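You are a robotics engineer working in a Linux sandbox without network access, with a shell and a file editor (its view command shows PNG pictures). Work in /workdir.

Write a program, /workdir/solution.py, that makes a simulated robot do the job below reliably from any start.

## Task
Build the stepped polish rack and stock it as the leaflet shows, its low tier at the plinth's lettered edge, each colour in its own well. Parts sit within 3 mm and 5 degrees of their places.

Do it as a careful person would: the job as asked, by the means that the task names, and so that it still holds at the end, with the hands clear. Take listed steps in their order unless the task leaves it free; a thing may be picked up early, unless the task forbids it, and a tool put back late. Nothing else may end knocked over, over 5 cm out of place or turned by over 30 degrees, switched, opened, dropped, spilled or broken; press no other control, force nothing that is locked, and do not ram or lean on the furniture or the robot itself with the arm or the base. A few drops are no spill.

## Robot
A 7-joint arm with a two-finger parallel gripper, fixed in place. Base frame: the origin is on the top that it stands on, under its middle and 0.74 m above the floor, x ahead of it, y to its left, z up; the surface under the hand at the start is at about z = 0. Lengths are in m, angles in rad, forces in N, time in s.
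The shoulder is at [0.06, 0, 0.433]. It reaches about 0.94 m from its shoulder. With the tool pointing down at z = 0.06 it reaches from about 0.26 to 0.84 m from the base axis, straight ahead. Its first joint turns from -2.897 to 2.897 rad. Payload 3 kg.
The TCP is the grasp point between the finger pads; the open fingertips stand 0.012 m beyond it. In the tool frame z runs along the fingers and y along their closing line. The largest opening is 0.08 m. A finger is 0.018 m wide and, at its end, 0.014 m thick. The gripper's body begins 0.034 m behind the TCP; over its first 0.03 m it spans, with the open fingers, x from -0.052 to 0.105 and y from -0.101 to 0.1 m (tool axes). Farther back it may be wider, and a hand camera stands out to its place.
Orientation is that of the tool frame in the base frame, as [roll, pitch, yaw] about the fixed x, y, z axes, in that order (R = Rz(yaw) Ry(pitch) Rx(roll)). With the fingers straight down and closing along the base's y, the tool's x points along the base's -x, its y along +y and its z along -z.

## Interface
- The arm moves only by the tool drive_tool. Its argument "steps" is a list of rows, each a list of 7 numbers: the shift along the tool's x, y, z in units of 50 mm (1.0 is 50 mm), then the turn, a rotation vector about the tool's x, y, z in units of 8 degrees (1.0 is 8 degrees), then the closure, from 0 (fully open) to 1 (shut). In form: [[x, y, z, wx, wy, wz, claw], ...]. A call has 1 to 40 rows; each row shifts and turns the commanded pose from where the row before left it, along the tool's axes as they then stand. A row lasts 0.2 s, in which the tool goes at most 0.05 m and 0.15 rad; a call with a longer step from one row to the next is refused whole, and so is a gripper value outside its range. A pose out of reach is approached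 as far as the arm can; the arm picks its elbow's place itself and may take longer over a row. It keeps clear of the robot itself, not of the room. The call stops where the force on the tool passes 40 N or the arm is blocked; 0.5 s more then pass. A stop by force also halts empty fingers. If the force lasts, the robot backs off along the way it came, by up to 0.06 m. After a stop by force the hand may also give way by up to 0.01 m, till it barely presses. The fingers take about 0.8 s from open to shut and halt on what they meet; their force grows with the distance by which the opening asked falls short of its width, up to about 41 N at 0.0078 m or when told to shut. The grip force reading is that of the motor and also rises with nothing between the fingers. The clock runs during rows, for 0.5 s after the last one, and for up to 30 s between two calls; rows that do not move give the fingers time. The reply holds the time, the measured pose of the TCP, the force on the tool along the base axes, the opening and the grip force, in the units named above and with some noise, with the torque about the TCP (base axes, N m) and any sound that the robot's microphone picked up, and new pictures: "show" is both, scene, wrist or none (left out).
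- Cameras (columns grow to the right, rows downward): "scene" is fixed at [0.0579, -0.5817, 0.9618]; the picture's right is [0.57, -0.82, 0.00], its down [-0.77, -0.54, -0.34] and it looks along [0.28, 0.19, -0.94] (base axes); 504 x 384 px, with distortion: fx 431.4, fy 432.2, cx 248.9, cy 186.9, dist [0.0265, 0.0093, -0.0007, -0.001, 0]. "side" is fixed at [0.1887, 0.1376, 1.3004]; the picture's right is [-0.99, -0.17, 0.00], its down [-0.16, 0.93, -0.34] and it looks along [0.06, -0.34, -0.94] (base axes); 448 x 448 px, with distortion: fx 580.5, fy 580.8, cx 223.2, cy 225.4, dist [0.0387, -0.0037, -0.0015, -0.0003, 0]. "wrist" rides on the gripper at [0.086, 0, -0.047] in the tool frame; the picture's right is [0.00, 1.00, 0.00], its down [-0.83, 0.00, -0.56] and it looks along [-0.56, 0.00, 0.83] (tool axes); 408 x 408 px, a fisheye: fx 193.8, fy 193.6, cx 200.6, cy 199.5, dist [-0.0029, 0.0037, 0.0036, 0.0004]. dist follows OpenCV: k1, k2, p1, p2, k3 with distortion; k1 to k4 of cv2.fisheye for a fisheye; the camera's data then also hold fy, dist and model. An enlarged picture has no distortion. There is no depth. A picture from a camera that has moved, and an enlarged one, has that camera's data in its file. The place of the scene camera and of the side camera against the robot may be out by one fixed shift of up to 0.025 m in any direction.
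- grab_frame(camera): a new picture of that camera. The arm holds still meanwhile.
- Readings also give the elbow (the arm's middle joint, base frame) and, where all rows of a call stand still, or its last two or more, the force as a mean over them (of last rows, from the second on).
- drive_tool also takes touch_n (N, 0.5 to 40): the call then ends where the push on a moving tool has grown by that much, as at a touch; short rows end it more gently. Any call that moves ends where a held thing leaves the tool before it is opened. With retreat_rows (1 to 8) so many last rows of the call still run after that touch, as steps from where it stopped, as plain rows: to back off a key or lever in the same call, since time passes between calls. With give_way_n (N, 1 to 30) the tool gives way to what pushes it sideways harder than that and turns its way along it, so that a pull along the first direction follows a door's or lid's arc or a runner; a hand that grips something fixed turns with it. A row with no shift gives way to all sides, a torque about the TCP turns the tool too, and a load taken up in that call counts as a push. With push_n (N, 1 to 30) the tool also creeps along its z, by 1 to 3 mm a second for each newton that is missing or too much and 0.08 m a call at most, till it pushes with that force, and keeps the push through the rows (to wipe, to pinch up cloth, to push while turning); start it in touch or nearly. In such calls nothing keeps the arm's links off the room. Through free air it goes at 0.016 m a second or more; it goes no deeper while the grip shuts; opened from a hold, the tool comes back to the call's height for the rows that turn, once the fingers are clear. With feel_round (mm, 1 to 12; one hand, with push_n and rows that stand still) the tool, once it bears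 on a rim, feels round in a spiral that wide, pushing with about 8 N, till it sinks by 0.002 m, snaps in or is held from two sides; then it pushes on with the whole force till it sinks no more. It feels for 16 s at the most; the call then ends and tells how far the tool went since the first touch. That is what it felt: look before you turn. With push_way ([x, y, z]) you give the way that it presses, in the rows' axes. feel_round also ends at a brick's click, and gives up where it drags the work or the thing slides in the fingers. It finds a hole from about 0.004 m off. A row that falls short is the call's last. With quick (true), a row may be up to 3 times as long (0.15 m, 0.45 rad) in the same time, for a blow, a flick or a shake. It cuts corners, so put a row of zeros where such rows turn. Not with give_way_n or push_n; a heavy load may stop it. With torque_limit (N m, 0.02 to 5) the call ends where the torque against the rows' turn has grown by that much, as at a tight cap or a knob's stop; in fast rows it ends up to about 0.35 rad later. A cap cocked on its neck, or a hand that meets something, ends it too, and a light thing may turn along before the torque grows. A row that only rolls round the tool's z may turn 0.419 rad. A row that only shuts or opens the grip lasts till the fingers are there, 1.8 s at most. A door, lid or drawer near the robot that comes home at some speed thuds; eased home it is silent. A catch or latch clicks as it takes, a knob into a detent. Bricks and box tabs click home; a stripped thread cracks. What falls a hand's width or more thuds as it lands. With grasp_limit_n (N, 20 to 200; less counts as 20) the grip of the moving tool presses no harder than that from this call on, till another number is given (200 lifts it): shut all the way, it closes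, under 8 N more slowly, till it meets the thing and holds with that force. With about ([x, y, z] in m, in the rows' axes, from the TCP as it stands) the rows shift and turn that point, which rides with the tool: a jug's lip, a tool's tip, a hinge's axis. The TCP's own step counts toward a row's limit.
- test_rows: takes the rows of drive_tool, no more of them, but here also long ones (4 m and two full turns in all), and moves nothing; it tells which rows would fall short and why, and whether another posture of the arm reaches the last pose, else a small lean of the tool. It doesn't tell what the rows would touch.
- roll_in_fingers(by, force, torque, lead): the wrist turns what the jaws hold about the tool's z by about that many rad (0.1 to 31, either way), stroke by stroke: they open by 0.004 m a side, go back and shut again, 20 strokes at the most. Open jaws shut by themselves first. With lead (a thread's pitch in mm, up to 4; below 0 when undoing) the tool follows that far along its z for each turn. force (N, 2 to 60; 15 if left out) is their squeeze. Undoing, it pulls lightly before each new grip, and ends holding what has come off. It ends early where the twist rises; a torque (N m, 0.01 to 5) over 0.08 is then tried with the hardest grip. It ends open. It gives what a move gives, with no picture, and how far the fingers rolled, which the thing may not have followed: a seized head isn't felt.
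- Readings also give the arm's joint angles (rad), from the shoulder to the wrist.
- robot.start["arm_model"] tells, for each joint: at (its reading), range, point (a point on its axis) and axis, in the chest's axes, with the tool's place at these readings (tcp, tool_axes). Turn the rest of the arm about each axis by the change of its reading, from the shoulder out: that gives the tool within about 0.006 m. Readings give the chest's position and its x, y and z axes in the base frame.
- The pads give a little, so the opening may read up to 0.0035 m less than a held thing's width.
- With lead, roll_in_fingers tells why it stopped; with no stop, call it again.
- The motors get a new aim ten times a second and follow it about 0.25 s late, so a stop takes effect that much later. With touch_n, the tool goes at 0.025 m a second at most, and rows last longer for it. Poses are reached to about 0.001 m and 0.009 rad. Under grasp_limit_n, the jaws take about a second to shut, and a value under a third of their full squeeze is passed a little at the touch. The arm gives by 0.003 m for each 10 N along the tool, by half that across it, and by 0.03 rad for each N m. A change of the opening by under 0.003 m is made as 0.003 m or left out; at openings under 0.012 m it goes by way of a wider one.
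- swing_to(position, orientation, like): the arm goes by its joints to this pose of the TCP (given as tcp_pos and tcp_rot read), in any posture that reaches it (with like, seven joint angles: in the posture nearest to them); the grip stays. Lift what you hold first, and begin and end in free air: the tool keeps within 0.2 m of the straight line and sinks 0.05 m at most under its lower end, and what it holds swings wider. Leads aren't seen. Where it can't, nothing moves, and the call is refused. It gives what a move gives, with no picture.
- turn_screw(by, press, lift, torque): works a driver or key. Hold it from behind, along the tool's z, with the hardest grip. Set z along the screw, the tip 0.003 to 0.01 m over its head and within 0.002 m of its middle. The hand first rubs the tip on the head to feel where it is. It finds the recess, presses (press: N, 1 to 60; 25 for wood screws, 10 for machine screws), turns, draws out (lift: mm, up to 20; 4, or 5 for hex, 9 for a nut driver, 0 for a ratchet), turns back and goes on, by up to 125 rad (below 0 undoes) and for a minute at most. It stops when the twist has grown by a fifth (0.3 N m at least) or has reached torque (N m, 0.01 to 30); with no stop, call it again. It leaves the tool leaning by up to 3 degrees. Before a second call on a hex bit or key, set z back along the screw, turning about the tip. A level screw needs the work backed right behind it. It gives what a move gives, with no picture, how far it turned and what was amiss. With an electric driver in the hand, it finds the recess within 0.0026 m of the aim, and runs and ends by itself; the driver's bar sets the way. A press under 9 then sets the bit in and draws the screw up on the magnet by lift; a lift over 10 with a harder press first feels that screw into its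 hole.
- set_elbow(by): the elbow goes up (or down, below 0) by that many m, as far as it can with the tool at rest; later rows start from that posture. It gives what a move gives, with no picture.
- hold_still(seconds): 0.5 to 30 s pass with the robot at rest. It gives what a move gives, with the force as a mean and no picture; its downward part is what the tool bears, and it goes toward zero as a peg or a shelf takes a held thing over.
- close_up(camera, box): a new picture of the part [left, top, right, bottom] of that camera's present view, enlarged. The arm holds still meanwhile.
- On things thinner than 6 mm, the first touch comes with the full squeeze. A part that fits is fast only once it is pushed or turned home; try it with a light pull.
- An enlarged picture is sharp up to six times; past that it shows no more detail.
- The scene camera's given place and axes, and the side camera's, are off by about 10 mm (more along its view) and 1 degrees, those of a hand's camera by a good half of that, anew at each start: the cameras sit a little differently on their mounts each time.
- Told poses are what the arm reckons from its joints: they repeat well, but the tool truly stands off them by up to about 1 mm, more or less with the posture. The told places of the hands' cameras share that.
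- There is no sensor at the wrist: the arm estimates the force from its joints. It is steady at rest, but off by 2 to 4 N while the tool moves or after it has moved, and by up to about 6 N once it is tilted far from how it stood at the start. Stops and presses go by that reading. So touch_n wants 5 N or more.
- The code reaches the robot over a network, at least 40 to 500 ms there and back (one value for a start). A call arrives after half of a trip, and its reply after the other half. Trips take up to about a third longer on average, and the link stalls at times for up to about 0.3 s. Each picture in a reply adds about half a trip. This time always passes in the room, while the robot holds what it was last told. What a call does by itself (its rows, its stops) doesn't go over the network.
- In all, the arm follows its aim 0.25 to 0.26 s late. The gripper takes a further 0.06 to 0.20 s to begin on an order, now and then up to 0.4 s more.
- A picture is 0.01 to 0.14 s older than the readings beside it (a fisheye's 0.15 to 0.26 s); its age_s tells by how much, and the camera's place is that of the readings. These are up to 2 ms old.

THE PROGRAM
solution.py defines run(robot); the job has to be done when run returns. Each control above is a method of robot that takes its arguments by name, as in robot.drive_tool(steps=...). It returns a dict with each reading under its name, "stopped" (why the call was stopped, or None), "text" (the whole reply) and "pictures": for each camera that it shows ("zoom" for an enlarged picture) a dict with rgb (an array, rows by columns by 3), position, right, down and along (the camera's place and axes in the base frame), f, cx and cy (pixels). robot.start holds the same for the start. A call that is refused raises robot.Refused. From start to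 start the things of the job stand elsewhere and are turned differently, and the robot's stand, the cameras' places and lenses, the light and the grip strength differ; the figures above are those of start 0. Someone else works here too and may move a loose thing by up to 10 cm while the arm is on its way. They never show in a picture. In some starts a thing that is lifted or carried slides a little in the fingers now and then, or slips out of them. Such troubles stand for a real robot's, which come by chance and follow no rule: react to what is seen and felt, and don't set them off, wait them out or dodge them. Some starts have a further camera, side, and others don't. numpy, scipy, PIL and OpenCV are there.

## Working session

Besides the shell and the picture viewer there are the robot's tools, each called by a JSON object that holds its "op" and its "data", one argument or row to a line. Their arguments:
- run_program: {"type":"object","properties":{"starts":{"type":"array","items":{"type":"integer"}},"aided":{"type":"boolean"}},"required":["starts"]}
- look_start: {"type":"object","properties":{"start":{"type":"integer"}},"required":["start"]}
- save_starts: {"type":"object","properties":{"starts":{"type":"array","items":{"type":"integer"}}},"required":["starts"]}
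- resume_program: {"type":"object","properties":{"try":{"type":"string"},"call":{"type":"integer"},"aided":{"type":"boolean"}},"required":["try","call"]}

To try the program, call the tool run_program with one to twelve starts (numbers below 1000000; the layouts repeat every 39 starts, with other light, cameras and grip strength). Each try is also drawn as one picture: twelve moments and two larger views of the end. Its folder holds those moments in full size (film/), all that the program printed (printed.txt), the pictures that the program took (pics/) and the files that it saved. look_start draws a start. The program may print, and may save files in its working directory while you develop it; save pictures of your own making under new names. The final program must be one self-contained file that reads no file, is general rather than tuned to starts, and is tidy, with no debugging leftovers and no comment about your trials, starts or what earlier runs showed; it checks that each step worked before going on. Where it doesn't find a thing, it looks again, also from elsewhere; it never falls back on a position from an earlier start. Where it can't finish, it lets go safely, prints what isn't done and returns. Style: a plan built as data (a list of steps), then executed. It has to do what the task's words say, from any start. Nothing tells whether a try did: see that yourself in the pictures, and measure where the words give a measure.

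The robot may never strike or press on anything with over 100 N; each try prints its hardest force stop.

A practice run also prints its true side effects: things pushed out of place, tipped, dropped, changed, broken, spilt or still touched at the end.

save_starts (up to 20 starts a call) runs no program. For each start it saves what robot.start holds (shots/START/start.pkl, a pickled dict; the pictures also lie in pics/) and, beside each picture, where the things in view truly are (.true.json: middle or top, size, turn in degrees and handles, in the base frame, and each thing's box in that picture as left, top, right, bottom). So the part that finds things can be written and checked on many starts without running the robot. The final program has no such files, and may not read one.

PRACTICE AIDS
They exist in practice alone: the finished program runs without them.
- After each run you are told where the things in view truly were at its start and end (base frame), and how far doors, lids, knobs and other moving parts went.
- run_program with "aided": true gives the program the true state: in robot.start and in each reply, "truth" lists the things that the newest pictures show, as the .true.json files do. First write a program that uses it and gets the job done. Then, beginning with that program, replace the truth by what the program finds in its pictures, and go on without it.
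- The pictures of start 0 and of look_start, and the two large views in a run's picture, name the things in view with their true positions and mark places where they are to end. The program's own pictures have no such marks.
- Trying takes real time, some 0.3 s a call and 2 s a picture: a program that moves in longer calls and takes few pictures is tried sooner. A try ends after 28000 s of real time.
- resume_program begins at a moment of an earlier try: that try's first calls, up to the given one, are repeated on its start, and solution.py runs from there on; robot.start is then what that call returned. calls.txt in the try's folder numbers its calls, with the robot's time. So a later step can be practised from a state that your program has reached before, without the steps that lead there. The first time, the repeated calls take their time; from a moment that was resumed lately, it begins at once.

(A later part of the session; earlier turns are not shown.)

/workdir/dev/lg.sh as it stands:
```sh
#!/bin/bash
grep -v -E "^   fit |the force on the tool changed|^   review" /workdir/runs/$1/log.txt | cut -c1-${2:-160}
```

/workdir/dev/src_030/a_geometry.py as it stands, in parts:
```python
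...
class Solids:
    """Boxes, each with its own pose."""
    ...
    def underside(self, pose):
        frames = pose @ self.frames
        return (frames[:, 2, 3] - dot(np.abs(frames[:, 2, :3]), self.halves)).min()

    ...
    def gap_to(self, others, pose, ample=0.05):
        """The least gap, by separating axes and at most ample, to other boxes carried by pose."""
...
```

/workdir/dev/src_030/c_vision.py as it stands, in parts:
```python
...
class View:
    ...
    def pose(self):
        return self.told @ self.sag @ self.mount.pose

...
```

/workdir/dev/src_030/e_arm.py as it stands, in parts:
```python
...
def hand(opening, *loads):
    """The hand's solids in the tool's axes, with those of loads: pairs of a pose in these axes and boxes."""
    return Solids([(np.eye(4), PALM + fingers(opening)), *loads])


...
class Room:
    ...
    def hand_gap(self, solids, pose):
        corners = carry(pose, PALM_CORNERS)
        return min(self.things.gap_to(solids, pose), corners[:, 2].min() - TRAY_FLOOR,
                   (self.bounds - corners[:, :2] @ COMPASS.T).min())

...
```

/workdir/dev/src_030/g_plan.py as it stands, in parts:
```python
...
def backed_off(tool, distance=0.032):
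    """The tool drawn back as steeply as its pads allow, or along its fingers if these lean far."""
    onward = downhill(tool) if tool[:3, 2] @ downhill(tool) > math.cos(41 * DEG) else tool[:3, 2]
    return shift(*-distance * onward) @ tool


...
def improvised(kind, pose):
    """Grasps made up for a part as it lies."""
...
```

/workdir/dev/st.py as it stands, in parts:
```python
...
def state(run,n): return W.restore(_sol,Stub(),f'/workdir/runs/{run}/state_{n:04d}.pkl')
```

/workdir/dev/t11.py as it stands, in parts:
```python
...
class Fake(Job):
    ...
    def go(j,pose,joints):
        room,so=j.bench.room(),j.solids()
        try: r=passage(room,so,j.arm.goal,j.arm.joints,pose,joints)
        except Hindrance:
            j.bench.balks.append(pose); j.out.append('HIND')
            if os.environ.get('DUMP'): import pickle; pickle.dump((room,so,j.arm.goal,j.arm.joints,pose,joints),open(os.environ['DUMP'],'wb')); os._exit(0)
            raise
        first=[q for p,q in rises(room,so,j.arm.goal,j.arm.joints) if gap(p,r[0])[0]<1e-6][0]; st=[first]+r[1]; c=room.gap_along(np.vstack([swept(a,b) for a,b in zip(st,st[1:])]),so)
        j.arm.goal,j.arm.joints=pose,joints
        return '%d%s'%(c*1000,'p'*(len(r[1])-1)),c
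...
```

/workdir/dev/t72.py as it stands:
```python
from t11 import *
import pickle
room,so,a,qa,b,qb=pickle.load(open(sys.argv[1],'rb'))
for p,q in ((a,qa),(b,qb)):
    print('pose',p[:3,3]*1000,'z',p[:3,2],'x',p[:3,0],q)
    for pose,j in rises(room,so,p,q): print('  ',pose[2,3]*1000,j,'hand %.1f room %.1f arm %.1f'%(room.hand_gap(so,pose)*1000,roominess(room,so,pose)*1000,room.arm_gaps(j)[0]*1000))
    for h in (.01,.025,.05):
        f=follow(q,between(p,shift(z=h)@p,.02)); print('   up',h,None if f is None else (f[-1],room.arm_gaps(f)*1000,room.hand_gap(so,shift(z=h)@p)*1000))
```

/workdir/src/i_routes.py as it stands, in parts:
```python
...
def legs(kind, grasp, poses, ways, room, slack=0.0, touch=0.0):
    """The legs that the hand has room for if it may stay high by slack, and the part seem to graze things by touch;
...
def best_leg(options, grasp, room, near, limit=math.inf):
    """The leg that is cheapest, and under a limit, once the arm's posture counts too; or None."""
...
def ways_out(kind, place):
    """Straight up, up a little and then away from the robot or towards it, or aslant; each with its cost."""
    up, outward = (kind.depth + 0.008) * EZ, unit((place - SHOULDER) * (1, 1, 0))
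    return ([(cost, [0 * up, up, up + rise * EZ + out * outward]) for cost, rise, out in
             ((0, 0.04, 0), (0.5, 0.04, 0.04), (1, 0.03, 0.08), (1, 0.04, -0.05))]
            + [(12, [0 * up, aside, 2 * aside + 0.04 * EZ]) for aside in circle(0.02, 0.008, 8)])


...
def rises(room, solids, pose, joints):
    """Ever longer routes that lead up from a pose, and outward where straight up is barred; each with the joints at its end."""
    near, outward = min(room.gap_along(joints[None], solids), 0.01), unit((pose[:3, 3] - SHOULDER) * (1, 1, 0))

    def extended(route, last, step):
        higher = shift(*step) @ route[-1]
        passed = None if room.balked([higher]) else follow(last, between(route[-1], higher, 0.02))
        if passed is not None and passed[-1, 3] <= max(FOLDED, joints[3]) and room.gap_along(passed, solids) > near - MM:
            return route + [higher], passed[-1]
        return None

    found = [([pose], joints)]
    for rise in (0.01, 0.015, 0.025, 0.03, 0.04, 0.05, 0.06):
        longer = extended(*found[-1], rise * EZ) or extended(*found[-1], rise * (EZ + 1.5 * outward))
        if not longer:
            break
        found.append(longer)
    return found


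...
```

```bash
cd /workdir && cat src/b_shapes*
```

```text
# ---------------------------------------------------------------- the parts

class Shape:
    """A thing in its own axes: boxes that enclose it, boxes that block the view, the edges it is known by, the ways
    it usually rests, those it may lie flat after a fall, those it may lean on other things, its holder, and the
    form of it that is fitted from close by. After a fall it is sought by its clue, about which it has these settings."""

    def __init__(self, name, solids, screens=None):
        self.name = name
        self.solids = solids
        self.screens = solids if screens is None else screens
        self.body = Solids([(np.eye(4), solids)])
        self.samples = np.zeros((0, 17))
        self.patches = []
        self.rests, self.falls, self.leans, self.holder, self.close = [np.eye(4)], [], [], None, self
        self.clue, self.settings = self, [np.eye(4)]
        self.corners = np.array([corner for solid in solids for corner in itertools.product(*solid.T)])
        self.middle = (self.corners.min(0) + self.corners.max(0)) / 2

    def underside(self, pose):
        return carry(pose, self.corners)[:, 2].min()

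    def lowered(self, pose, floor=0.0):
        """The pose moved up or down till the shape just touches a floor."""
        return shift(z=floor - self.underside(pose)) @ pose

    def include(self, other, place):
        """Takes in the edges of another shape that stands at a place."""
        self.samples = np.vstack([self.samples, other.samples + np.r_[place, np.zeros(14)]])

    def patch(self, points, tone, weight):
        """Points that show this tone, or with a weight below zero, that lie beside the thing and don't."""
        self.patches += [(np.array(point, float), tone, weight / len(points)) for point in points]

    def _add(self, points, tangents, outward=0.0, bright=0.0, radius=0.0, weight=1.0, flank=0.0, tinted=0.0, arc=0.0):
        rows = np.zeros((len(points), 17))
        rows[:, 0:3], rows[:, 3:6], rows[:, 6:9], rows[:, 9:12] = points, tangents, outward, bright
        rows[:, 12:16], rows[:, 16] = (radius, weight, flank, tinted), arc
        self.samples = np.vstack([self.samples, rows])

    def line(self, start, end, spacing=2.5 * MM, **kind):
        start, end = np.array(start, float), np.array(end, float)
        count = max(2, round(np.linalg.norm(end - start) / spacing))
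        shares = (np.arange(count)[:, None] + 0.5) / count
        self._add(start + shares * (end - start), unit(end - start), **kind)

    def rectangle(self, x, y, z, brighter=0.0, spacing=2.5 * MM, weight=1.0):
        """A level rectangle that is brighter inside (1), outside (-1) or either (0)."""
        for side, sign in ((0, 1), (1, -1)):
            self.line((x[0], y[side], z), (x[1], y[side], z), spacing, bright=EY * sign * brighter, weight=weight)
            self.line((x[side], y[0], z), (x[side], y[1], z), spacing, bright=EX * sign * brighter, weight=weight)

    def ring(self, centre, radius, count, brighter=0.0, outer=False, **kind):
        """A level circle; of an outer one, only the half towards the eye shows."""
        spokes = circle(1, 0, count)
        self._add(np.array(centre) + radius * spokes, np.cross(EZ, spokes), outer * spokes, -brighter * spokes, **kind)

    def knob(self, centre, direction, radius, count, limit, **kind):
        """The outline of something round that points in a direction; it counts unless the sight runs more than limit that way."""
        self._add([centre] * count, 0.0, direction, radius=radius, flank=limit, arc=np.linspace(-0.7, 0.7, count), **kind)

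    def tube(self, start, end, radius, spacing=2.5 * MM, **kind):
        """The two outlines of a cylinder."""
        for flank in (1.0, -1.0):
            self.line(start, end, spacing, radius=radius, flank=flank, **kind)

    def bevel(self, start, end, face, other, radius, **kind):
        """An eased edge between two faces with these normals."""
        corner = np.array(face, float) + other
        self.line(start - radius * corner, end - radius * corner, outward=unit(corner), radius=radius, **kind)

    def edges(self, eye):
        """Points, tangents, brighter sides, weights and tint flags of the edges as seen from eye."""
        rows = self.samples
        centres, tangents, outward = rows[:, 0:3], rows[:, 3:6], rows[:, 6:9]
        radius, weight, flank, arc = rows[:, 12:13], rows[:, 13], rows[:, 14:15], rows[:, 16:17]
        sight, knob = unit(centres - eye), ~tangents.any(1, keepdims=True)
        crown = unit(np.cross(sight, outward))
        tangents = np.where(knob, crown * np.cos(arc) + np.cross(sight, crown) * np.sin(arc), tangents)
        sideways = unit(np.cross(tangents, sight))
        facing = dot(sideways, outward)[:, None]
        crease = (flank == 0) & (radius > 0) & (np.abs(facing) < math.sqrt(0.5))
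        normal = np.where(crease, outward, sideways * np.where(knob | (flank == 0), np.sign(facing), flank))
        away = dot(sight, outward)[:, None]
        weight = weight * np.where(crease, 0.15, np.where(knob, (away > -0.2) & (away < flank), (radius > 0) | (away <= 0)))[:, 0]
        return centres + radius * normal, tangents, rows[:, 9:12], weight, rows[:, 15] > 0


# The kit's measures. Each part has its origin in the middle of its foot, x along the rack and y towards its back.
PLINTH_X, PLINTH_Y, PLINTH_TOP = 106 * MM, 86 * MM, 19 * MM
SIDE_X, SLOT_X, SLOT_Y, SLOT_DEPTH = 85 * MM, 5.5 * MM, 75.5 * MM, 12 * MM
SIDE_HALF, STEP_RUN, STEP_TOPS = 5 * MM, 50 * MM, (34 * MM, 69 * MM, 104 * MM)
PIN_RADIUS, PIN_HEIGHT = 3 * MM, 12 * MM
TIER_X, TIER_Y, TIER_TOP = 100 * MM, 23.5 * MM, 15 * MM
LEG_X, LEG_Y, LEG_DEPTH = 70 * MM, -16 * MM, 11.5 * MM
WELL_X, WELL_Y, WELL_RADIUS, WELL_DEPTH = 47 * MM, 4 * MM, 14.6 * MM, 11 * MM
BAR_HEIGHT, BAR_RADIUS, BEND = 34.5 * MM, 2.4 * MM, 5 * MM
BOTTLE_RADIUS, CAP_RADIUS, CAP_FOOT, CAP_TOP = 14 * MM, 7.5 * MM, 37 * MM, 68.3 * MM
TRAY_FLOOR = 8 * MM
LEAFLET_HALF, LEAFLET_LENGTH, LEAFLET_SLOPE = 0.21, 0.31, 60 * DEG
ROLLS = [turn(EX * roll * DEG) for roll in range(0, 360, 15)]


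def slab(x, y, z):
    return box((-x, x), (-y, y), z)


def circle(radius, z, count):
    return np.array([radius * heading(2 * math.pi * k / count) + z * EZ for k in range(count)])


def brass_clue(along, beyond):
    """Bits of brass at these places along x, with none beside them or at the places beyond."""
    shape = Shape("clue", [slab(max(along), MM, (-MM, MM))])
    shape.patch([x * EX for x in along], "glint", 1.0)
    shape.patch([(x, y, 0) for x in along for y in (-0.011, 0.011)], "glint", -0.6)
    shape.patch([x * EX for x in beyond], "glint", -0.3)
    shape.leans = [turn(EY * slope * DEG) for slope in range(0, 78, 6)]
    return shape


def plinth_shape():
    shape = Shape("plinth", [slab(PLINTH_X, PLINTH_Y, (0, PLINTH_TOP))])
    shape.rectangle((-PLINTH_X, PLINTH_X), (-PLINTH_Y, PLINTH_Y), PLINTH_TOP, weight=0.5)
    for x in (-SIDE_X, SIDE_X):
        shape.rectangle((x - SLOT_X, x + SLOT_X), (-SLOT_Y, SLOT_Y), PLINTH_TOP, brighter=-1)
    return shape


def pin_foot(step):
    return np.array([0, (step - 1) * STEP_RUN, STEP_TOPS[step]])


def side_shape():
    back, eased = 1.5 * STEP_RUN, 0.7 * MM
    boards = [box((-SIDE_HALF, SIDE_HALF), ((k - 1.5) * STEP_RUN, back), (0, top)) for k, top in enumerate(STEP_TOPS)]
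    pins = [slab(PIN_RADIUS, PIN_RADIUS, (0, PIN_HEIGHT)) + pin_foot(k) for k in range(3)]
    shape = Shape("side", boards + pins, boards)
    corners = [(-back, 0.012, -EY)]
    for k, top in enumerate(STEP_TOPS):
        corners += [((k - 1.5) * STEP_RUN, top, EZ), ((k - 0.5) * STEP_RUN, top, -EY if k < 2 else EY)]
        shape.tube(pin_foot(k) + EZ * MM, pin_foot(k) + EZ * 10 * MM, PIN_RADIUS, spacing=1.5 * MM, tinted=1)
        nose = np.array([0, (k - 1.5) * STEP_RUN, top])
        shape.bevel(nose - 4 * MM * EX, nose + 4 * MM * EX, EZ, -EY, eased, spacing=1.5 * MM)
    corners.append((back, 0.004, EY))
    for (y0, z0, face), (y1, z1, _) in zip(corners, corners[1:]):
        for sign in (1, -1):
            start, end = np.array([[sign * SIDE_HALF, y0, z0], [sign * SIDE_HALF, y1, z1]])
            trim = 2 * MM * unit(end - start)
            shape.bevel(start + trim, end - trim, sign * EX, face, eased)
    for sign in (1, -1):
        start, end = np.array([[sign * SIDE_HALF, y, 0] for y in (0.002 - back, back - 0.002)])
        shape.bevel(start, end, sign * EX, -EZ, eased, spacing=4 * MM, weight=0.6)
    crest = np.array([0, back, STEP_TOPS[2]])
    shape.bevel(crest - 4 * MM * EX, crest + 4 * MM * EX, EZ, EY, eased, spacing=1.5 * MM)
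    shape.patch([pin_foot(k) + y * EY for k in range(3) for y in (-0.017, 0.017)], "wood", 0.4)
    shape.patch([(0, y, 0.01) for y in (-0.068, -0.05, 0.05, 0.068)], "wood", 0.3)
    shape.patch([(x, y, 0.01) for x in (-0.014, 0.014) for y in (-0.085, -0.06, 0.085)], "wood", -0.4)
    shape.falls = [shape.lowered(turn(EY * angle * DEG)) for angle in (90, -90)]
    rise = pin_foot(2) - pin_foot(1)
    pin_row = level(*pin_foot(1) + PIN_HEIGHT / 2 * EZ, math.pi / 2) @ turn(-EY * math.atan2(rise[2], rise[1]))
    shape.clue = brass_clue(np.array([-1, 0, 1]) * np.linalg.norm(rise), (-0.045, -0.018, 0.018, 0.045))
    shape.settings = [turn(EZ * end) @ roll @ inverse(pin_row) for end in (0, math.pi) for roll in ROLLS]
    shape.holder = Shape("jaws", [slab(0.01, 0.05, (0, 0.015))])
    return shape


def tier_shape():
    shape = Shape("tier", [slab(TIER_X, TIER_Y, (0, TIER_TOP))])
    shape.rectangle((-TIER_X, TIER_X), (-TIER_Y, TIER_Y), TIER_TOP, brighter=1)
    for sign in (1, -1):
        shape.ring((sign * SIDE_X, 0, TIER_TOP), 3.5 * MM, 16, brighter=-1)
        shape.ring((sign * LEG_X, LEG_Y, TIER_TOP), 2.9 * MM, 16, brighter=-1)
    for x in (-WELL_X, 0, WELL_X):
        shape.ring((x, WELL_Y, TIER_TOP), WELL_RADIUS, 32, brighter=-1)
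    shape.rectangle((-TIER_X, TIER_X), (-TIER_Y, TIER_Y), 0, spacing=4 * MM, weight=0.3)
    for x in (-SIDE_X, SIDE_X):
        shape.ring((x, 0, 0), 3.5 * MM, 16, brighter=-1, weight=0.3)
    shape.falls = [shape.lowered(turn(EX * angle * DEG)) for angle in (180, 90, -90)]
    shape.leans = [turn(EY * slope * DEG) @ roll for slope in range(0, 55, 9) for roll in ROLLS[::2]]
    shape.settings = [np.eye(4), turn(EZ * math.pi)] + [shift(z=TIER_TOP) @ turn(axis * math.pi) for axis in (EX, EY)]
    return shape


def rail_shape(tubes=1.0):
    """Seen along its plane a rail is told by its ends alone, so from close by its tubes weigh little."""
    bar = slab(LEG_X + BAR_RADIUS, BAR_RADIUS, (BAR_HEIGHT - BAR_RADIUS, BAR_HEIGHT + BAR_RADIUS))
    legs = [slab(BAR_RADIUS, BAR_RADIUS, (0, BAR_HEIGHT)) + x * EX for x in (-LEG_X, LEG_X)]
    core = 0.9 * BAR_RADIUS
    cores = [slab(LEG_X - BEND, core, (BAR_HEIGHT - core, BAR_HEIGHT + core))]
    cores += [slab(core, core, (3 * MM, BAR_HEIGHT - BEND)) + x * EX for x in (-LEG_X, LEG_X)]
    shape = Shape("rail", [bar] + legs, cores)
    shape.tube((7 * MM - LEG_X, 0, BAR_HEIGHT), (LEG_X - 7 * MM, 0, BAR_HEIGHT), BAR_RADIUS, tinted=1, weight=tubes)
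    for x in (-LEG_X, LEG_X):
        shape.tube((x, 0, 12 * MM), (x, 0, 28 * MM), BAR_RADIUS, spacing=1.5 * MM, tinted=1, weight=tubes)
        shape.tube((x, 0, 2 * MM), (x, 0, 12 * MM), BAR_RADIUS, spacing=1.5 * MM, tinted=1, weight=0.7 * tubes)
        shape.knob((x, 0, MM), -EZ, BAR_RADIUS, 8, 1.1, tinted=1)
        for angle in np.arange(5, 90, 20) * DEG:
            spoke = np.array([np.sign(x) * math.cos(angle), 0, math.sin(angle)])
            shape.knob((x - np.sign(x) * BEND, 0, BAR_HEIGHT - BEND) + BEND * spoke, spoke, BAR_RADIUS, 5, 0.2, tinted=1, weight=1.5)
    along = np.linspace(4 * MM - LEG_X, LEG_X - 4 * MM, 12)
    shape.patch([(x, 0, BAR_HEIGHT) for x in along], "brass", 1.0)
    shape.patch([(x, y, BAR_HEIGHT) for x in along[1::2] for y in (-0.009, 0.009)], "brass", -1.0)
    for reach, weight in ((-2 * MM, 0.2), (7 * MM, -0.2)):
        shape.patch([(sign * (LEG_X + reach), 0, BAR_HEIGHT) for sign in (1, -1)], "brass", weight)
    shape.clue = brass_clue(np.linspace(2 * MM - LEG_X, LEG_X - 2 * MM, 16), (-LEG_X - 0.008, LEG_X + 0.008))
    shape.settings = [roll @ shift(z=-BAR_HEIGHT) for roll in ROLLS]
    shape.holder = Shape("bushings", [slab(0.0075, 0.0075, (0, 0.012)) + x * EX for x in (-LEG_X, LEG_X)])
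    for x in (-LEG_X, LEG_X):
        shape.holder.ring((x, 0, 0.0124), 2.9 * MM, 16, brighter=-1)
        shape.holder.ring((x, 0, 0.0124), 7.7 * MM, 24, weight=0.3)
    return shape


def bottle_shape():
    def boxes(x, y, shoulder):
        return [slab(x * BOTTLE_RADIUS, y * BOTTLE_RADIUS, (0, shoulder)), slab(x * CAP_RADIUS, y * CAP_RADIUS, (CAP_FOOT, CAP_TOP))]

    cores = [core for x, y in ((0.72, 0.72), (0.94, 0.4), (0.4, 0.94)) for core in boxes(x, y, 0.032)]
    shape = Shape("bottle", boxes(0.95, 0.95, CAP_FOOT), cores)
    shape.tube((0, 0, 4 * MM), (0, 0, 30 * MM), BOTTLE_RADIUS + 0.1 * MM, spacing=1.5 * MM)
    shape.tube((0, 0, CAP_FOOT + 2 * MM), (0, 0, CAP_TOP - 2 * MM), CAP_RADIUS, spacing=1.5 * MM)
    shape.ring((0, 0, CAP_TOP), 6 * MM, 24)
    shape.ring((0, 0, CAP_FOOT), CAP_RADIUS, 32, outer=True)
    shape.ring((0, 0, 34.7 * MM), 12.5 * MM, 32, outer=True, weight=0.5)
    shape.ring((0, 0, 1.6 * MM), BOTTLE_RADIUS, 40, outer=True)
    shape.patch(np.vstack([circle(0.010, 0.01, 6), circle(0.010, 0.03, 6)]), "polish", 1.0)
    shape.patch(np.vstack([circle(0.022, 0.01, 8), circle(0.022, 0.03, 8)]), "polish", -1.0)
    shape.patch(np.vstack([circle(0.005, 0.05, 4), circle(0.005, 0.058, 4)]), "white", 0.25)
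    shape.corners = np.vstack([circle(BOTTLE_RADIUS, 0, 24), circle(BOTTLE_RADIUS, 0.031, 24), circle(CAP_RADIUS, CAP_TOP, 24)])
    shape.rests.append(shape.lowered(turn(EX * 90 * DEG)))
    shape.leans = [turn(EX * roll * DEG) for roll in range(0, 181, 18)]
    return shape


def leaflet_shape():
    half, length = LEAFLET_HALF, LEAFLET_LENGTH
    shape = Shape("leaflet", [box((-half, half), (0, length), (-0.01, 0))])
    shape.line((-half, 0, 0), (half, 0, 0), 4 * MM, bright=EY)
    for sign in (1, -1):
        shape.line((sign * half, 0, 0), (sign * half, 0.6 * length, 0), 6 * MM, bright=-sign * EX)
    across = np.linspace(0.008 - half, half - 0.008, 8)
    shape.patch([(x, y, 0) for x in across for y in (0.008, 0.12)], "white", 0.4)
    shape.patch([(x, -0.016, 0) for x in across] + [(x, 0.01, 0) for x in across[[0, -1]] * 1.12], "white", -0.4)
    shape.corners = shape.corners * (1, 1, 0)
    shape.rests = [turn(EX * LEAFLET_SLOPE)]
    return shape


PLINTH, SIDE, TIER, RAIL, BOTTLE = plinth_shape(), side_shape(), tier_shape(), rail_shape(), bottle_shape()
LEAFLET, RAIL.close = leaflet_shape(), rail_shape(0.1)
```

```bash
cd /workdir && sed -i 's/rise \* (EZ + 1.5 \* outward)/rise * (EZ + 2 * outward)/' src/i_routes.py && cd dev && python3 - <<'EOF'
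s=open('t11.py').read()
s=s.replace("if gap(p,r[0])[0]<1e-6][0]","if gap(p[-1],r[0][-1])[0]<1e-6][0]")
open('t11.py','w').write(s)
s=open('t72.py').read()
s=s.replace("for pose,j in rises(room,so,p,q): print(","for pose,j in [(r[-1],j) for r,j in rises(room,so,p,q)]: print(")
open('t72.py','w').write(s)
EOF
export OMP_NUM_THREADS=1; (timeout 500 python3 t66.py 10 17 > /tmp/o1.txt 2>&1 &) ; timeout 500 python3 t48.py 028_start119:253; cat /tmp/o1.txt; cat t49.py; cat t51.py; cat st.py
```

```text
028_start119:253 1s rail of the top tier:FAIL
"""t49.py kind first count : planner coverage on made-up drops"""
from t11 import *
import t11
RAIL.falls=[RAIL.lowered(turn(EX*90*DEG))]
def setup(seed,kind):
    rng=np.random.default_rng(seed); s=int(rng.integers(39)); B=bench_for(s)
    steps=[p for p in PLAN if p.kind is kind and (kind is not BOTTLES or [b for b in B.loose if b.colour==p.colour])]; step=steps[rng.integers(len(steps))]
    for p in PLAN[:PLAN.index(step)+1]:
        c=[b for b in B.loose if (b.shape,b.colour)==p.sort]
        if not c: continue
        part=c[0] if p.kind is not TIERS else c[-1]; src=part.place; B.pick_up(part); B.held=None
        if p is not step: part.pose=B.seat(p); B.built[p.name]=part
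    sh=kind.shape; things=B.room().things
    for _ in range(1000):
        if _%25==0: u=rng.uniform(0,1)**2; c0=src+(carry(B.seat(step),sh.middle)-src)*u+rng.normal(0,.04,3); 
        c=c0+rng.normal(0,.02,3)
        if _%25==0: rests={SIDE:SIDE.falls*2+SIDE.rests,TIER:TIER.rests*3+TIER.falls[:2],RAIL:RAIL.falls*3+RAIL.rests,BOTTLE:BOTTLE.rests[1:]}[sh]
        if _%25==0: rest=rests[rng.integers(len(rests))]
        tilt=rng.uniform(0,30)*(rng.random()<.5)
        R=turn(heading(rng.uniform(0,7))*tilt*DEG)@turn(EZ*rng.uniform(0,7))@rest@shift(*-sh.middle)
        pose=sh.lowered(shift(c[0],c[1])@R,rng.choice([0,.008])); g=things.gap_to(sh.body,pose); z=0
        while things.gap_to(sh.body,pose)<0 and z<.15: pose=shift(z=.0005)@pose; z+=.0005
        if tilt==0 and z==0 or tilt and 0<z<.006 or tilt==0 and z and abs(sh.underside(pose)-PLINTH_TOP)<.001 and np.abs(carry(inverse(B.built['plinth'].pose),c)[:2]).max()<.07: break
    B.loose.append(Body(sh,pose,step.colour,astray=True))
    return B,step,'%d L%d %s at %s z %s'%(seed,s,step.name,np.round(carry(pose,sh.middle)*1000),np.round(pose[2,:3],2))
if __name__=='__main__':
    kind=dict(s=SIDES,t=TIERS,r=RAILS,b=BOTTLES)[sys.argv[1]]
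    for seed in range(int(sys.argv[2]),int(sys.argv[2])+int(sys.argv[3])):
        B,step,d=setup(seed,kind); simulate(d,True,B,[step])
"""t51.py kind SEED... : why a synthetic drop can't be planned"""
from t49 import *
kind=dict(s=SIDES,t=TIERS,r=RAILS,b=BOTTLES)[sys.argv[1]]
for seed in map(int,sys.argv[2:]):
    B,step,d=setup(seed,kind); part=B.loose[-1]; room=B.room(part); j=Fake(B,True)
    G=list(improvised(kind,part.pose)); n=np.zeros(5,int); n[0]=len(G); best=-1; who=None
    for g in G:
        tool=part.pose@g.pose; bare=hand(g.opening)
        a=min(room.hand_gap(bare,tool),room.hand_gap(bare,backed_off(tool)))
        if a>best: best=a; bt=(tool,bare,g)
        n[1]+=a>MM
        tk=legs(kind,g,[part.pose],ways_out(kind,part.place),room,touch=.003); n[2]+=bool(tk)
        if tk and n[3]<3: n[3]+=bool(best_leg(tk,g,room,j.arm.joints))
    near=[(b.shape.name,round(Solids([(b.pose,b.shape.solids)]).gap_to(part.shape.body,part.pose)*1000)) for b in B.bodies+B.fixtures if b is not part]
    print(d,'grasps,clear,leg,posture',n[:4],'best gap %.1f'%(best*1000),[x for x in near if x[1]<25])
    if G and best<MM:
        tool,bare,g=bt
        print('    hand gaps',[(b.shape.name,round(Solids([(b.pose,b.shape.solids)]).gap_to(bare,tool)*1000,1)) for b in B.bodies+B.fixtures if b is not part and Solids([(b.pose,b.shape.solids)]).gap_to(bare,tool)<.004],'stand %.0f'%(1000*Solids([(np.eye(4),STAND)]).gap_to(bare,tool)))
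from lab import *
import pickle,wrap as W,_sol
class Stub:
    Refused=Exception
    start=dict(tcp_pos=[.4,0,.3],tcp_rot=[3.14,0,3.14],gripper_width=.08,stopped=None,**{'joint angles':[0,0,0,2.5,0,.6,0]})
def state(run,n): return W.restore(_sol,Stub(),f'/workdir/runs/{run}/state_{n:04d}.pkl')
```

```bash
cd /workdir/dev && export OMP_NUM_THREADS=1; cat > t73.py <<'EOF'
"""t73.py RUN:STATE : why improvised grasps can't be planned"""
from t11 import *
import st
run,n=sys.argv[1].split(':'); J=st.state(run,int(n)); B=J.bench; j=Fake(B,True)
step=[s for s in PLAN if s.name not in B.built][0]; kind=step.kind
for b in B.bodies+B.fixtures: print(b.shape.name,b.colour,np.round(b.place*1000),np.round(b.pose[:3,0],2),np.round(b.pose[:3,2],2),b.astray)
for part in [b for b in B.loose if (b.shape,b.colour)==step.sort]:
    room=B.room(part); G=list(improvised(kind,part.pose)); print(len(G),'grasps',part.pose[:3,3]*1000, 'underside',part.shape.underside(part.pose))
    rows=[]
    for g in G:
        tool=part.pose@g.pose; bare=hand(g.opening)
        a=min(room.hand_gap(bare,tool),room.hand_gap(bare,backed_off(tool)))
        who=[(b.shape.name+b.colour,round(Solids([(b.pose,b.shape.solids)]).gap_to(bare,tool)*1000,1)) for b in B.bodies+B.fixtures if b is not part and Solids([(b.pose,b.shape.solids)]).gap_to(bare,tool)<.002]
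        rows.append((a,g,who))
    for a,g,who in sorted(rows,key=lambda r:-r[0])[:12]:
        tk=legs(kind,g,[part.pose],ways_out(kind,part.place),room,touch=.003)
        print('%.1f'%(a*1000),np.round(g.pose[:3,3]*1000),np.round((part.pose@g.pose)[:3,2],2),'cost %.1f'%g.cost,who,len(tk),tk and best_leg(tk,g,room,j.arm.joints))
EOF
python3 t73.py 028_start119:253; cat /tmp/o1.txt; ls ../runs/028_start119/ | head -30
```

```text
leaflet  [ 583. -526.  139.] [ 0.01 -1.    0.  ] [-0.87 -0.01  0.5 ] False
bottle red [  90. -562.   34.] [ 1.  0. -0.] [0. 0. 1.] False
bottle orange [ 324. -697.   42.] [ 1. -0.  0.] [-0.  0.  1.] False
bottle yellow [ 232. -566.   42.] [ 1.   -0.01  0.  ] [-0.  0.  1.] False
bottle green [ 265. -697.   42.] [ 1.  0. -0.] [ 0. -0.  1.] False
bottle teal [ 151. -617.   34.] [1. 0. 0.] [-0.  0.  1.] False
bottle blue [ 323. -630.   42.] [ 1. -0.  0.] [-0. -0.  1.] False
bottle purple [ 265. -630.   42.] [1. 0. 0.] [-0.  0.  1.] False
bottle pink [ 207. -697.   42.] [ 1.  0. -0.] [0. 0. 1.] False
bottle black [ 326. -506.   34.] [ 0.99 -0.16  0.  ] [-0.  0.  1.] False
rail  [ 309. -337.   26.] [-0.99  0.15 -0.  ] [-0.  0.  1.] False
plinth  [ 326. -374.   10.] [ 0.99 -0.16  0.  ] [0. 0. 1.] False
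side  [ 242. -361.   65.] [ 0.99 -0.16  0.  ] [0. 0. 1.] False
side  [ 410. -388.   65.] [ 0.99 -0.16  0.  ] [0. 0. 1.] False
tier  [ 318. -424.   48.] [ 0.99 -0.16  0.  ] [0. 0. 1.] False
tier  [ 325. -374.   84.] [ 0.99 -0.16  0.  ] [-0. -0.  1.] False
tier  [ 334. -325.  119.] [ 0.99 -0.16  0.  ] [0. 0. 1.] False
rail  [ 315. -440.   63.] [ 0.99 -0.16  0.  ] [0. 0. 1.] False
rail  [ 323. -390.   98.] [ 0.99 -0.16  0.  ] [0. 0. 1.] False
jaws  [392. -91.  16.] [-1.   -0.02 -0.  ] [-0. -0.  1.] False
jaws  [442. -90.  16.] [-1.   -0.02  0.  ] [ 0. -0.  1.] False
bushings  [ 380. -630.   14.] [ 0. -1.  0.] [-0.  0.  1.] False
bushings  [ 418. -631.   14.] [ 0. -1.  0.] [0. 0. 1.] False
bushings  [ 450. -631.   14.] [ 0. -1. -0.] [ 0. -0.  1.] False
1054 grasps [ 309.25 -337.07    8.04] underside 0.008041657886835333
-15.2 [52.  0. 46.] [ 0.6  -0.09 -0.8 ] cost 13.2 [('side', np.float64(-13.6)), ('tier', np.float64(-11.9)), ('tier', np.float64(-15.2))] 0 []
-15.8 [53.  0. 40.] [ 0.7  -0.1  -0.71] cost 12.2 [('side', np.float64(-15.8)), ('tier', np.float64(-14.2)), ('tier', np.float64(-12.2))] 0 []
-15.8 [53.  0. 46.] [ 0.7  -0.1  -0.71] cost 13.9 [('side', np.float64(-15.8)), ('tier', np.float64(-10.5)), ('tier', np.float64(-8.5))] 0 []
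-15.8 [53.  0. 43.] [ 0.7  -0.1  -0.71] cost 12.6 [('side', np.float64(-15.8)), ('tier', np.float64(-12.3)), ('tier', np.float64(-10.3))] 0 []
-15.8 [53. -1. 40.] [ 0.68 -0.25 -0.69] cost 12.5 [('side', np.float64(-15.8)), ('tier', np.float64(-11.7)), ('tier', np.float64(-14.4))] 0 []
-15.9 [53. -2. 43.] [ 0.68 -0.25 -0.69] cost 12.9 [('side', np.float64(-15.9)), ('tier', np.float64(-12.9)), ('tier', np.float64(-12.6))] 0 []
-15.9 [53. -2. 45.] [ 0.68 -0.25 -0.69] cost 14.3 [('side', np.float64(-15.9)), ('tier', np.float64(-15.5)), ('tier', np.float64(-10.7))] 0 []
-15.9 [53. -4. 45.] [ 0.66 -0.39 -0.65] cost 15.3 [('side', np.float64(-15.9)), ('tier', np.float64(-12.0)), ('tier', np.float64(-14.5))] 0 []
-16.4 [53. -3. 42.] [ 0.66 -0.39 -0.65] cost 13.9 [('side', np.float64(-15.9)), ('tier', np.float64(-12.0)), ('tier', np.float64(-16.4))] 0 []
-16.6 [53.  3. 42.] [ 0.74  0.18 -0.65] cost 13.9 [('side', np.float64(-15.7)), ('tier', np.float64(-15.6)), ('tier', np.float64(-16.6)), ('tier', np.float64(-14.2)), ('rail', np.float64(0.1))] 0 []
-16.7 [53.  4. 45.] [ 0.74  0.18 -0.65] cost 15.3 [('side', np.float64(-15.7)), ('tier', np.float64(-13.8)), ('tier', np.float64(-16.7)), ('tier', np.float64(-15.2))] 0 []
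-16.8 [53.  1. 40.] [ 0.72  0.04 -0.69] cost 12.5 [('side', np.float64(-15.8)), ('tier', np.float64(-2.9)), ('tier', np.float64(-16.8)), ('tier', np.float64(-6.8))] 0 []
calls.pkl
calls.txt
film
film.png
fits.pkl
log.txt
pics
printed.txt
program.py
solution.py
state_0000.pkl
state_0044.pkl
state_0071.pkl
state_0101.pkl
state_0130.pkl
state_0160.pkl
state_0172.pkl
state_0181.pkl
state_0189.pkl
state_0224.pkl
state_0253.pkl
```

```bash
cd /workdir; cat runs/028_start119/printed.txt | cut -c1-200 | tail -30; dev/lg.sh 028_start119 170 | tail -90; cat /tmp/o1.txt
```

```text
rail of the low tier: the part slipped out of the fingers
rail of the top tier: there is no way to take the part
rail of the top tier: there is no way to take the part
Not done: rail of the top tier, red bottle, orange bottle, yellow bottle, green bottle, teal bottle, blue bottle, purple bottle, pink bottle, black bottle
   lowered: short 0.5 [1.0, -0.2, -0.3]
   #68 off goal by 1.1 mm 0.001 rad [-0.45  0.93  0.2 ] [-0.89  0.48  0.09  2.36 -0.14  0.31 -2.08]
   #69 off goal by 1.3 mm 0.001 rad [ 0.51  1.18 -0.3 ] [-0.9   0.42  0.1   2.37 -0.13  0.35 -2.09]
   rack share 0.83 of 359
   seated? right side [-0.48  0.47  0.25 12.08  9.79  4.26] 0.79 161
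STEP low tier #71 t=178
  take #71 t=178 tier  [337.59 -92.2   17.  ] w 47 tool z [ 0.  0. -1.] at [ 0.  0. 13.] cost 2.6 0.5 [-0.52  0.49 -0.08  2.63 -1.89 -0.04 -3.43]
   #73 off goal by 1.0 mm 0.001 rad [-0.46  0.83 -0.3 ] [-0.94  0.21  0.15  2.4  -0.07  0.53 -2.14]
   confirm [-0.01  0.7  -0.93] 0.98 
   took w 46.7 F 43.3
   #84 swing_to REFUSED it found no way there; nothing moved from [-0.426, 0.51, -0.157, 2.615, -1.939, -0.082, -3.353] to [-0.98, -0.005, -0.056, 2.342, -0.001, 0.804, -
   #84 swing_to REFUSED it found no way there; nothing moved from [-0.426, 0.51, -0.157, 2.615, -1.939, -0.082, -3.353] to [-0.703, 0.253, -0.106, 2.478, -0.97, 0.361, -2
   grip slid [ 0.08  0.   -0.26 -0.15  0.82  4.26] w 46.7 sup 0.95
   rack share 0.81 of 186
   lowered: short 0.1 [2.1, 0.1, 0.2]
   #99 off goal by 1.0 mm 0.001 rad [0.34 0.8  0.5 ] [-0.96  0.53 -0.05  2.36  0.08  0.26 -0.92]
   rack share 0.85 of 238
   seated? low tier [ -0.08  -0.47   0.46 -10.45   1.68   0.38] 0.98 358
STEP middle tier #101 t=216
  take #101 t=216 tier  [263.8  -93.63  16.64] w 47 tool z [ 0.  0. -1.] at [ 0.  0. 13.] cost 2.4 0.4 [-0.88  0.47  0.14  2.74 -2.35  0.09 -3.14]
   #102 off goal by 1.0 mm 0.000 rad [ 0.07  0.95 -0.3 ] [-0.94  0.3  -0.08  2.41  0.05  0.43 -0.89]
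   confirm [-0.01  0.75 -0.61] 0.99 
   took w 46.7 F 42.7
   grip slid [ 0.11 -0.01 -3.65 -2.95 -0.11  2.37] w 46.4 sup 0.96
   rack share 0.79 of 131
   lowered: short 0.1 [1.9, 1.3, 0.4]
   #125 off goal by 1.1 mm 0.000 rad [0.28 1.07 0.1 ] [-0.95  0.52  0.    2.46  0.01  0.16 -0.79]
   #126 off goal by 1.0 mm 0.000 rad [0.27 0.97 0.1 ] [-0.95  0.52  0.    2.46  0.01  0.16 -0.79]
   #127 off goal by 1.0 mm 0.000 rad [0.71 0.7  0.1 ] [-0.96  0.42  0.    2.49  0.01  0.23 -0.79]
   #128 off goal by 1.3 mm 0.000 rad [1.02 0.75 0.  ] [-0.96  0.36  0.    2.51  0.01  0.28 -0.79]
   #129 off goal by 1.1 mm 0.000 rad [0.91 0.67 0.  ] [-0.95  0.36  0.    2.51  0.01  0.28 -0.79]
   rack share 0.89 of 404
   seated? middle tier [-0.01  0.77 -0.05 -1.05 -0.16 -0.14] 0.94 358
STEP top tier #130 t=254
  take #130 t=254 tier  [190.34 -95.11  16.19] w 47 tool z [-0.42  0.   -0.91] at [45.07  0.   15.68] cost 4.0 0.3 [-1.62  0.43  0.45  3.   -0.15  0.16  0.53]
   confirm [-0.95  0.84 -0.38] 0.94 
   took w 46.4 F 43.3
   grip slid [ 1.1  -0.   -2.85  2.41  0.83 -4.81] w 46.4 sup 0.90
   rack share 0.80 of 422
   lowered: short 0.0 [0.5, 0.8, 0.2]
   #158 off goal by 1.1 mm 0.003 rad [1.05 0.4  0.05] [-0.76  0.37  0.02  2.25 -0.3   0.92 -0.35]
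   rack share 0.91 of 436
   seated? top tier [ 0.33 -0.53  0.07 -4.16 -1.84 -1.37] 0.93 358
STEP rail of the low tier #160 t=287
  take #160 t=287 rail  [ 381.54 -629.65   26.26] w 5 tool z [ 0.   -0.09 -1.  ] at [15.    0.65 41.97] cost 0.5 1.5 [-1.11  1.01  0.02  1.35 -0.13  0.83 -2.59]
   confirm [-1.37 -0.78 -0.21] 0.87 
   #171 drive_tool t=304 F=[0.3, 1.0, -0.9] w=0.0 stopped in row 4: the held thing left the tool; the commanded pose is now the me at [0.381, -0.6457, 0.0696] []
PRINT rail of the low tier: the part slipped out of the fingers
STEP rail of the low tier #172 t=306
   TRUTH guard rail [ 395. -630.   23.] yaw -90.0 tilt 90 [0.02, 0.025] nearest known 22 mm
   TRUTH guard rail [ 417. -630.   26.] yaw -90.0 tilt 7 [0.008, 0.045] nearest known 1 mm
STEP rail of the low tier #181 t=323
   rack share 0.83 of 3835
   seated? low tier [ 0.01 -0.03 -0.06 11.23 -1.98  1.95] 0.90 1088
   seated? middle tier [-0.15  0.6  -0.07  0.59 -1.43 -0.28] 0.98 1232
   seated? top tier [ 0.46 -0.06  0.01  4.95 -2.14 -2.09] 0.98 930
STEP rail of the low tier #189 t=332
  take #189 t=332 rail  [ 416.64 -629.31   26.53] w 5 tool z [ 0.   -0.09 -1.  ] at [15.    0.65 41.97] cost 0.5 1.5 [-1.04  1.06 -0.02  1.24 -0.08  0.88 -2.59]
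   confirm [ 1.75 -1.38 -0.18] 0.68 
   took w 4.1 F 42.8
   grip slid [ 1.55  0.55 -0.95 92.97 -4.3   1.49] w 4.1 sup 0.91
   rack share 0.77 of 1251
   lowered: short 3.7 [1.0, 0.4, 1.9]
   grip slid [ 1.99  0.54 -0.92 87.28 -0.56  0.69] w 4.1 sup 0.70
   is_in False 3.7 [ 0.49 -0.71  3.9 ] [ 0.55 -0.39  3.26]
   #217 TILT of rail at 63: 0
   rack share 0.69 of 1408
   seated? rail of the low tier [ 0.67  0.45 -0.44 14.74 -7.2  -2.37] 0.87 162
STEP rail of the middle tier #224 t=368
  take #224 t=368 rail  [ 448.66 -628.98   26.53] w 5 tool z [ 0.    0.09 -1.  ] at [15.   0.  34.5] cost 1.5 0.4 [-1.05  1.09  0.01  1.24  0.09  0.78 -2.67]
   confirm [ 1.5  -2.35  0.03] 0.67 
   took w 4.1 F 42.8
   #237 TILT of rail at 133: 0
   grip slid [  2.18  -0.05  -0.93 -56.67  -1.64   1.98] w 4.1 sup 0.92
   rack share 0.73 of 1226
   #244 TILT of rail at 98: 0
   lowered: short -0.8 [2.2, 0.1, 0.0]
   #245 off goal by 1.1 mm 0.003 rad [1.02 0.05 0.5 ] [-0.92  0.45 -0.07  2.5   0.05  0.16 -0.85]
   #246 off goal by 1.1 mm 0.003 rad [0.84 0.19 0.69] [-0.91  0.45 -0.07  2.5   0.05  0.16 -0.85]
   #247 off goal by 1.2 mm 0.003 rad [ 1.15 -0.25  0.29] [-0.9   0.35 -0.09  2.53  0.03  0.23 -0.84]
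   #248 off goal by 1.0 mm 0.001 rad [1.01 0.08 0.08] [-0.89  0.29 -0.1   2.54  0.02  0.28 -0.84]
   rack share 0.64 of 1522
   seated? rail of the middle tier [  0.44   0.71  -0.42  -3.47 -10.94 -14.32] 0.89 141
STEP rail of the top tier #253 t=399
PRINT rail of the top tier: there is no way to take the part
STEP rail of the top tier #253 t=399
PRINT rail of the top tier: there is no way to take the part
PRINT Not done: rail of the top tier, red bottle, orange bottle, yellow bottle, green bottle, teal bottle, blue bottle, purple bottle, pink bottle, black bottle
goal errors (50, 90, 99 %) [[0.500317323804588, 0.9965011663742636, 1.2321472626502792], [3.275010120383834, 5.437823518707714, 6.661033112683376]]
real 1071 s, cpu 116, rss 683 MB, clock 405, calls 254
```

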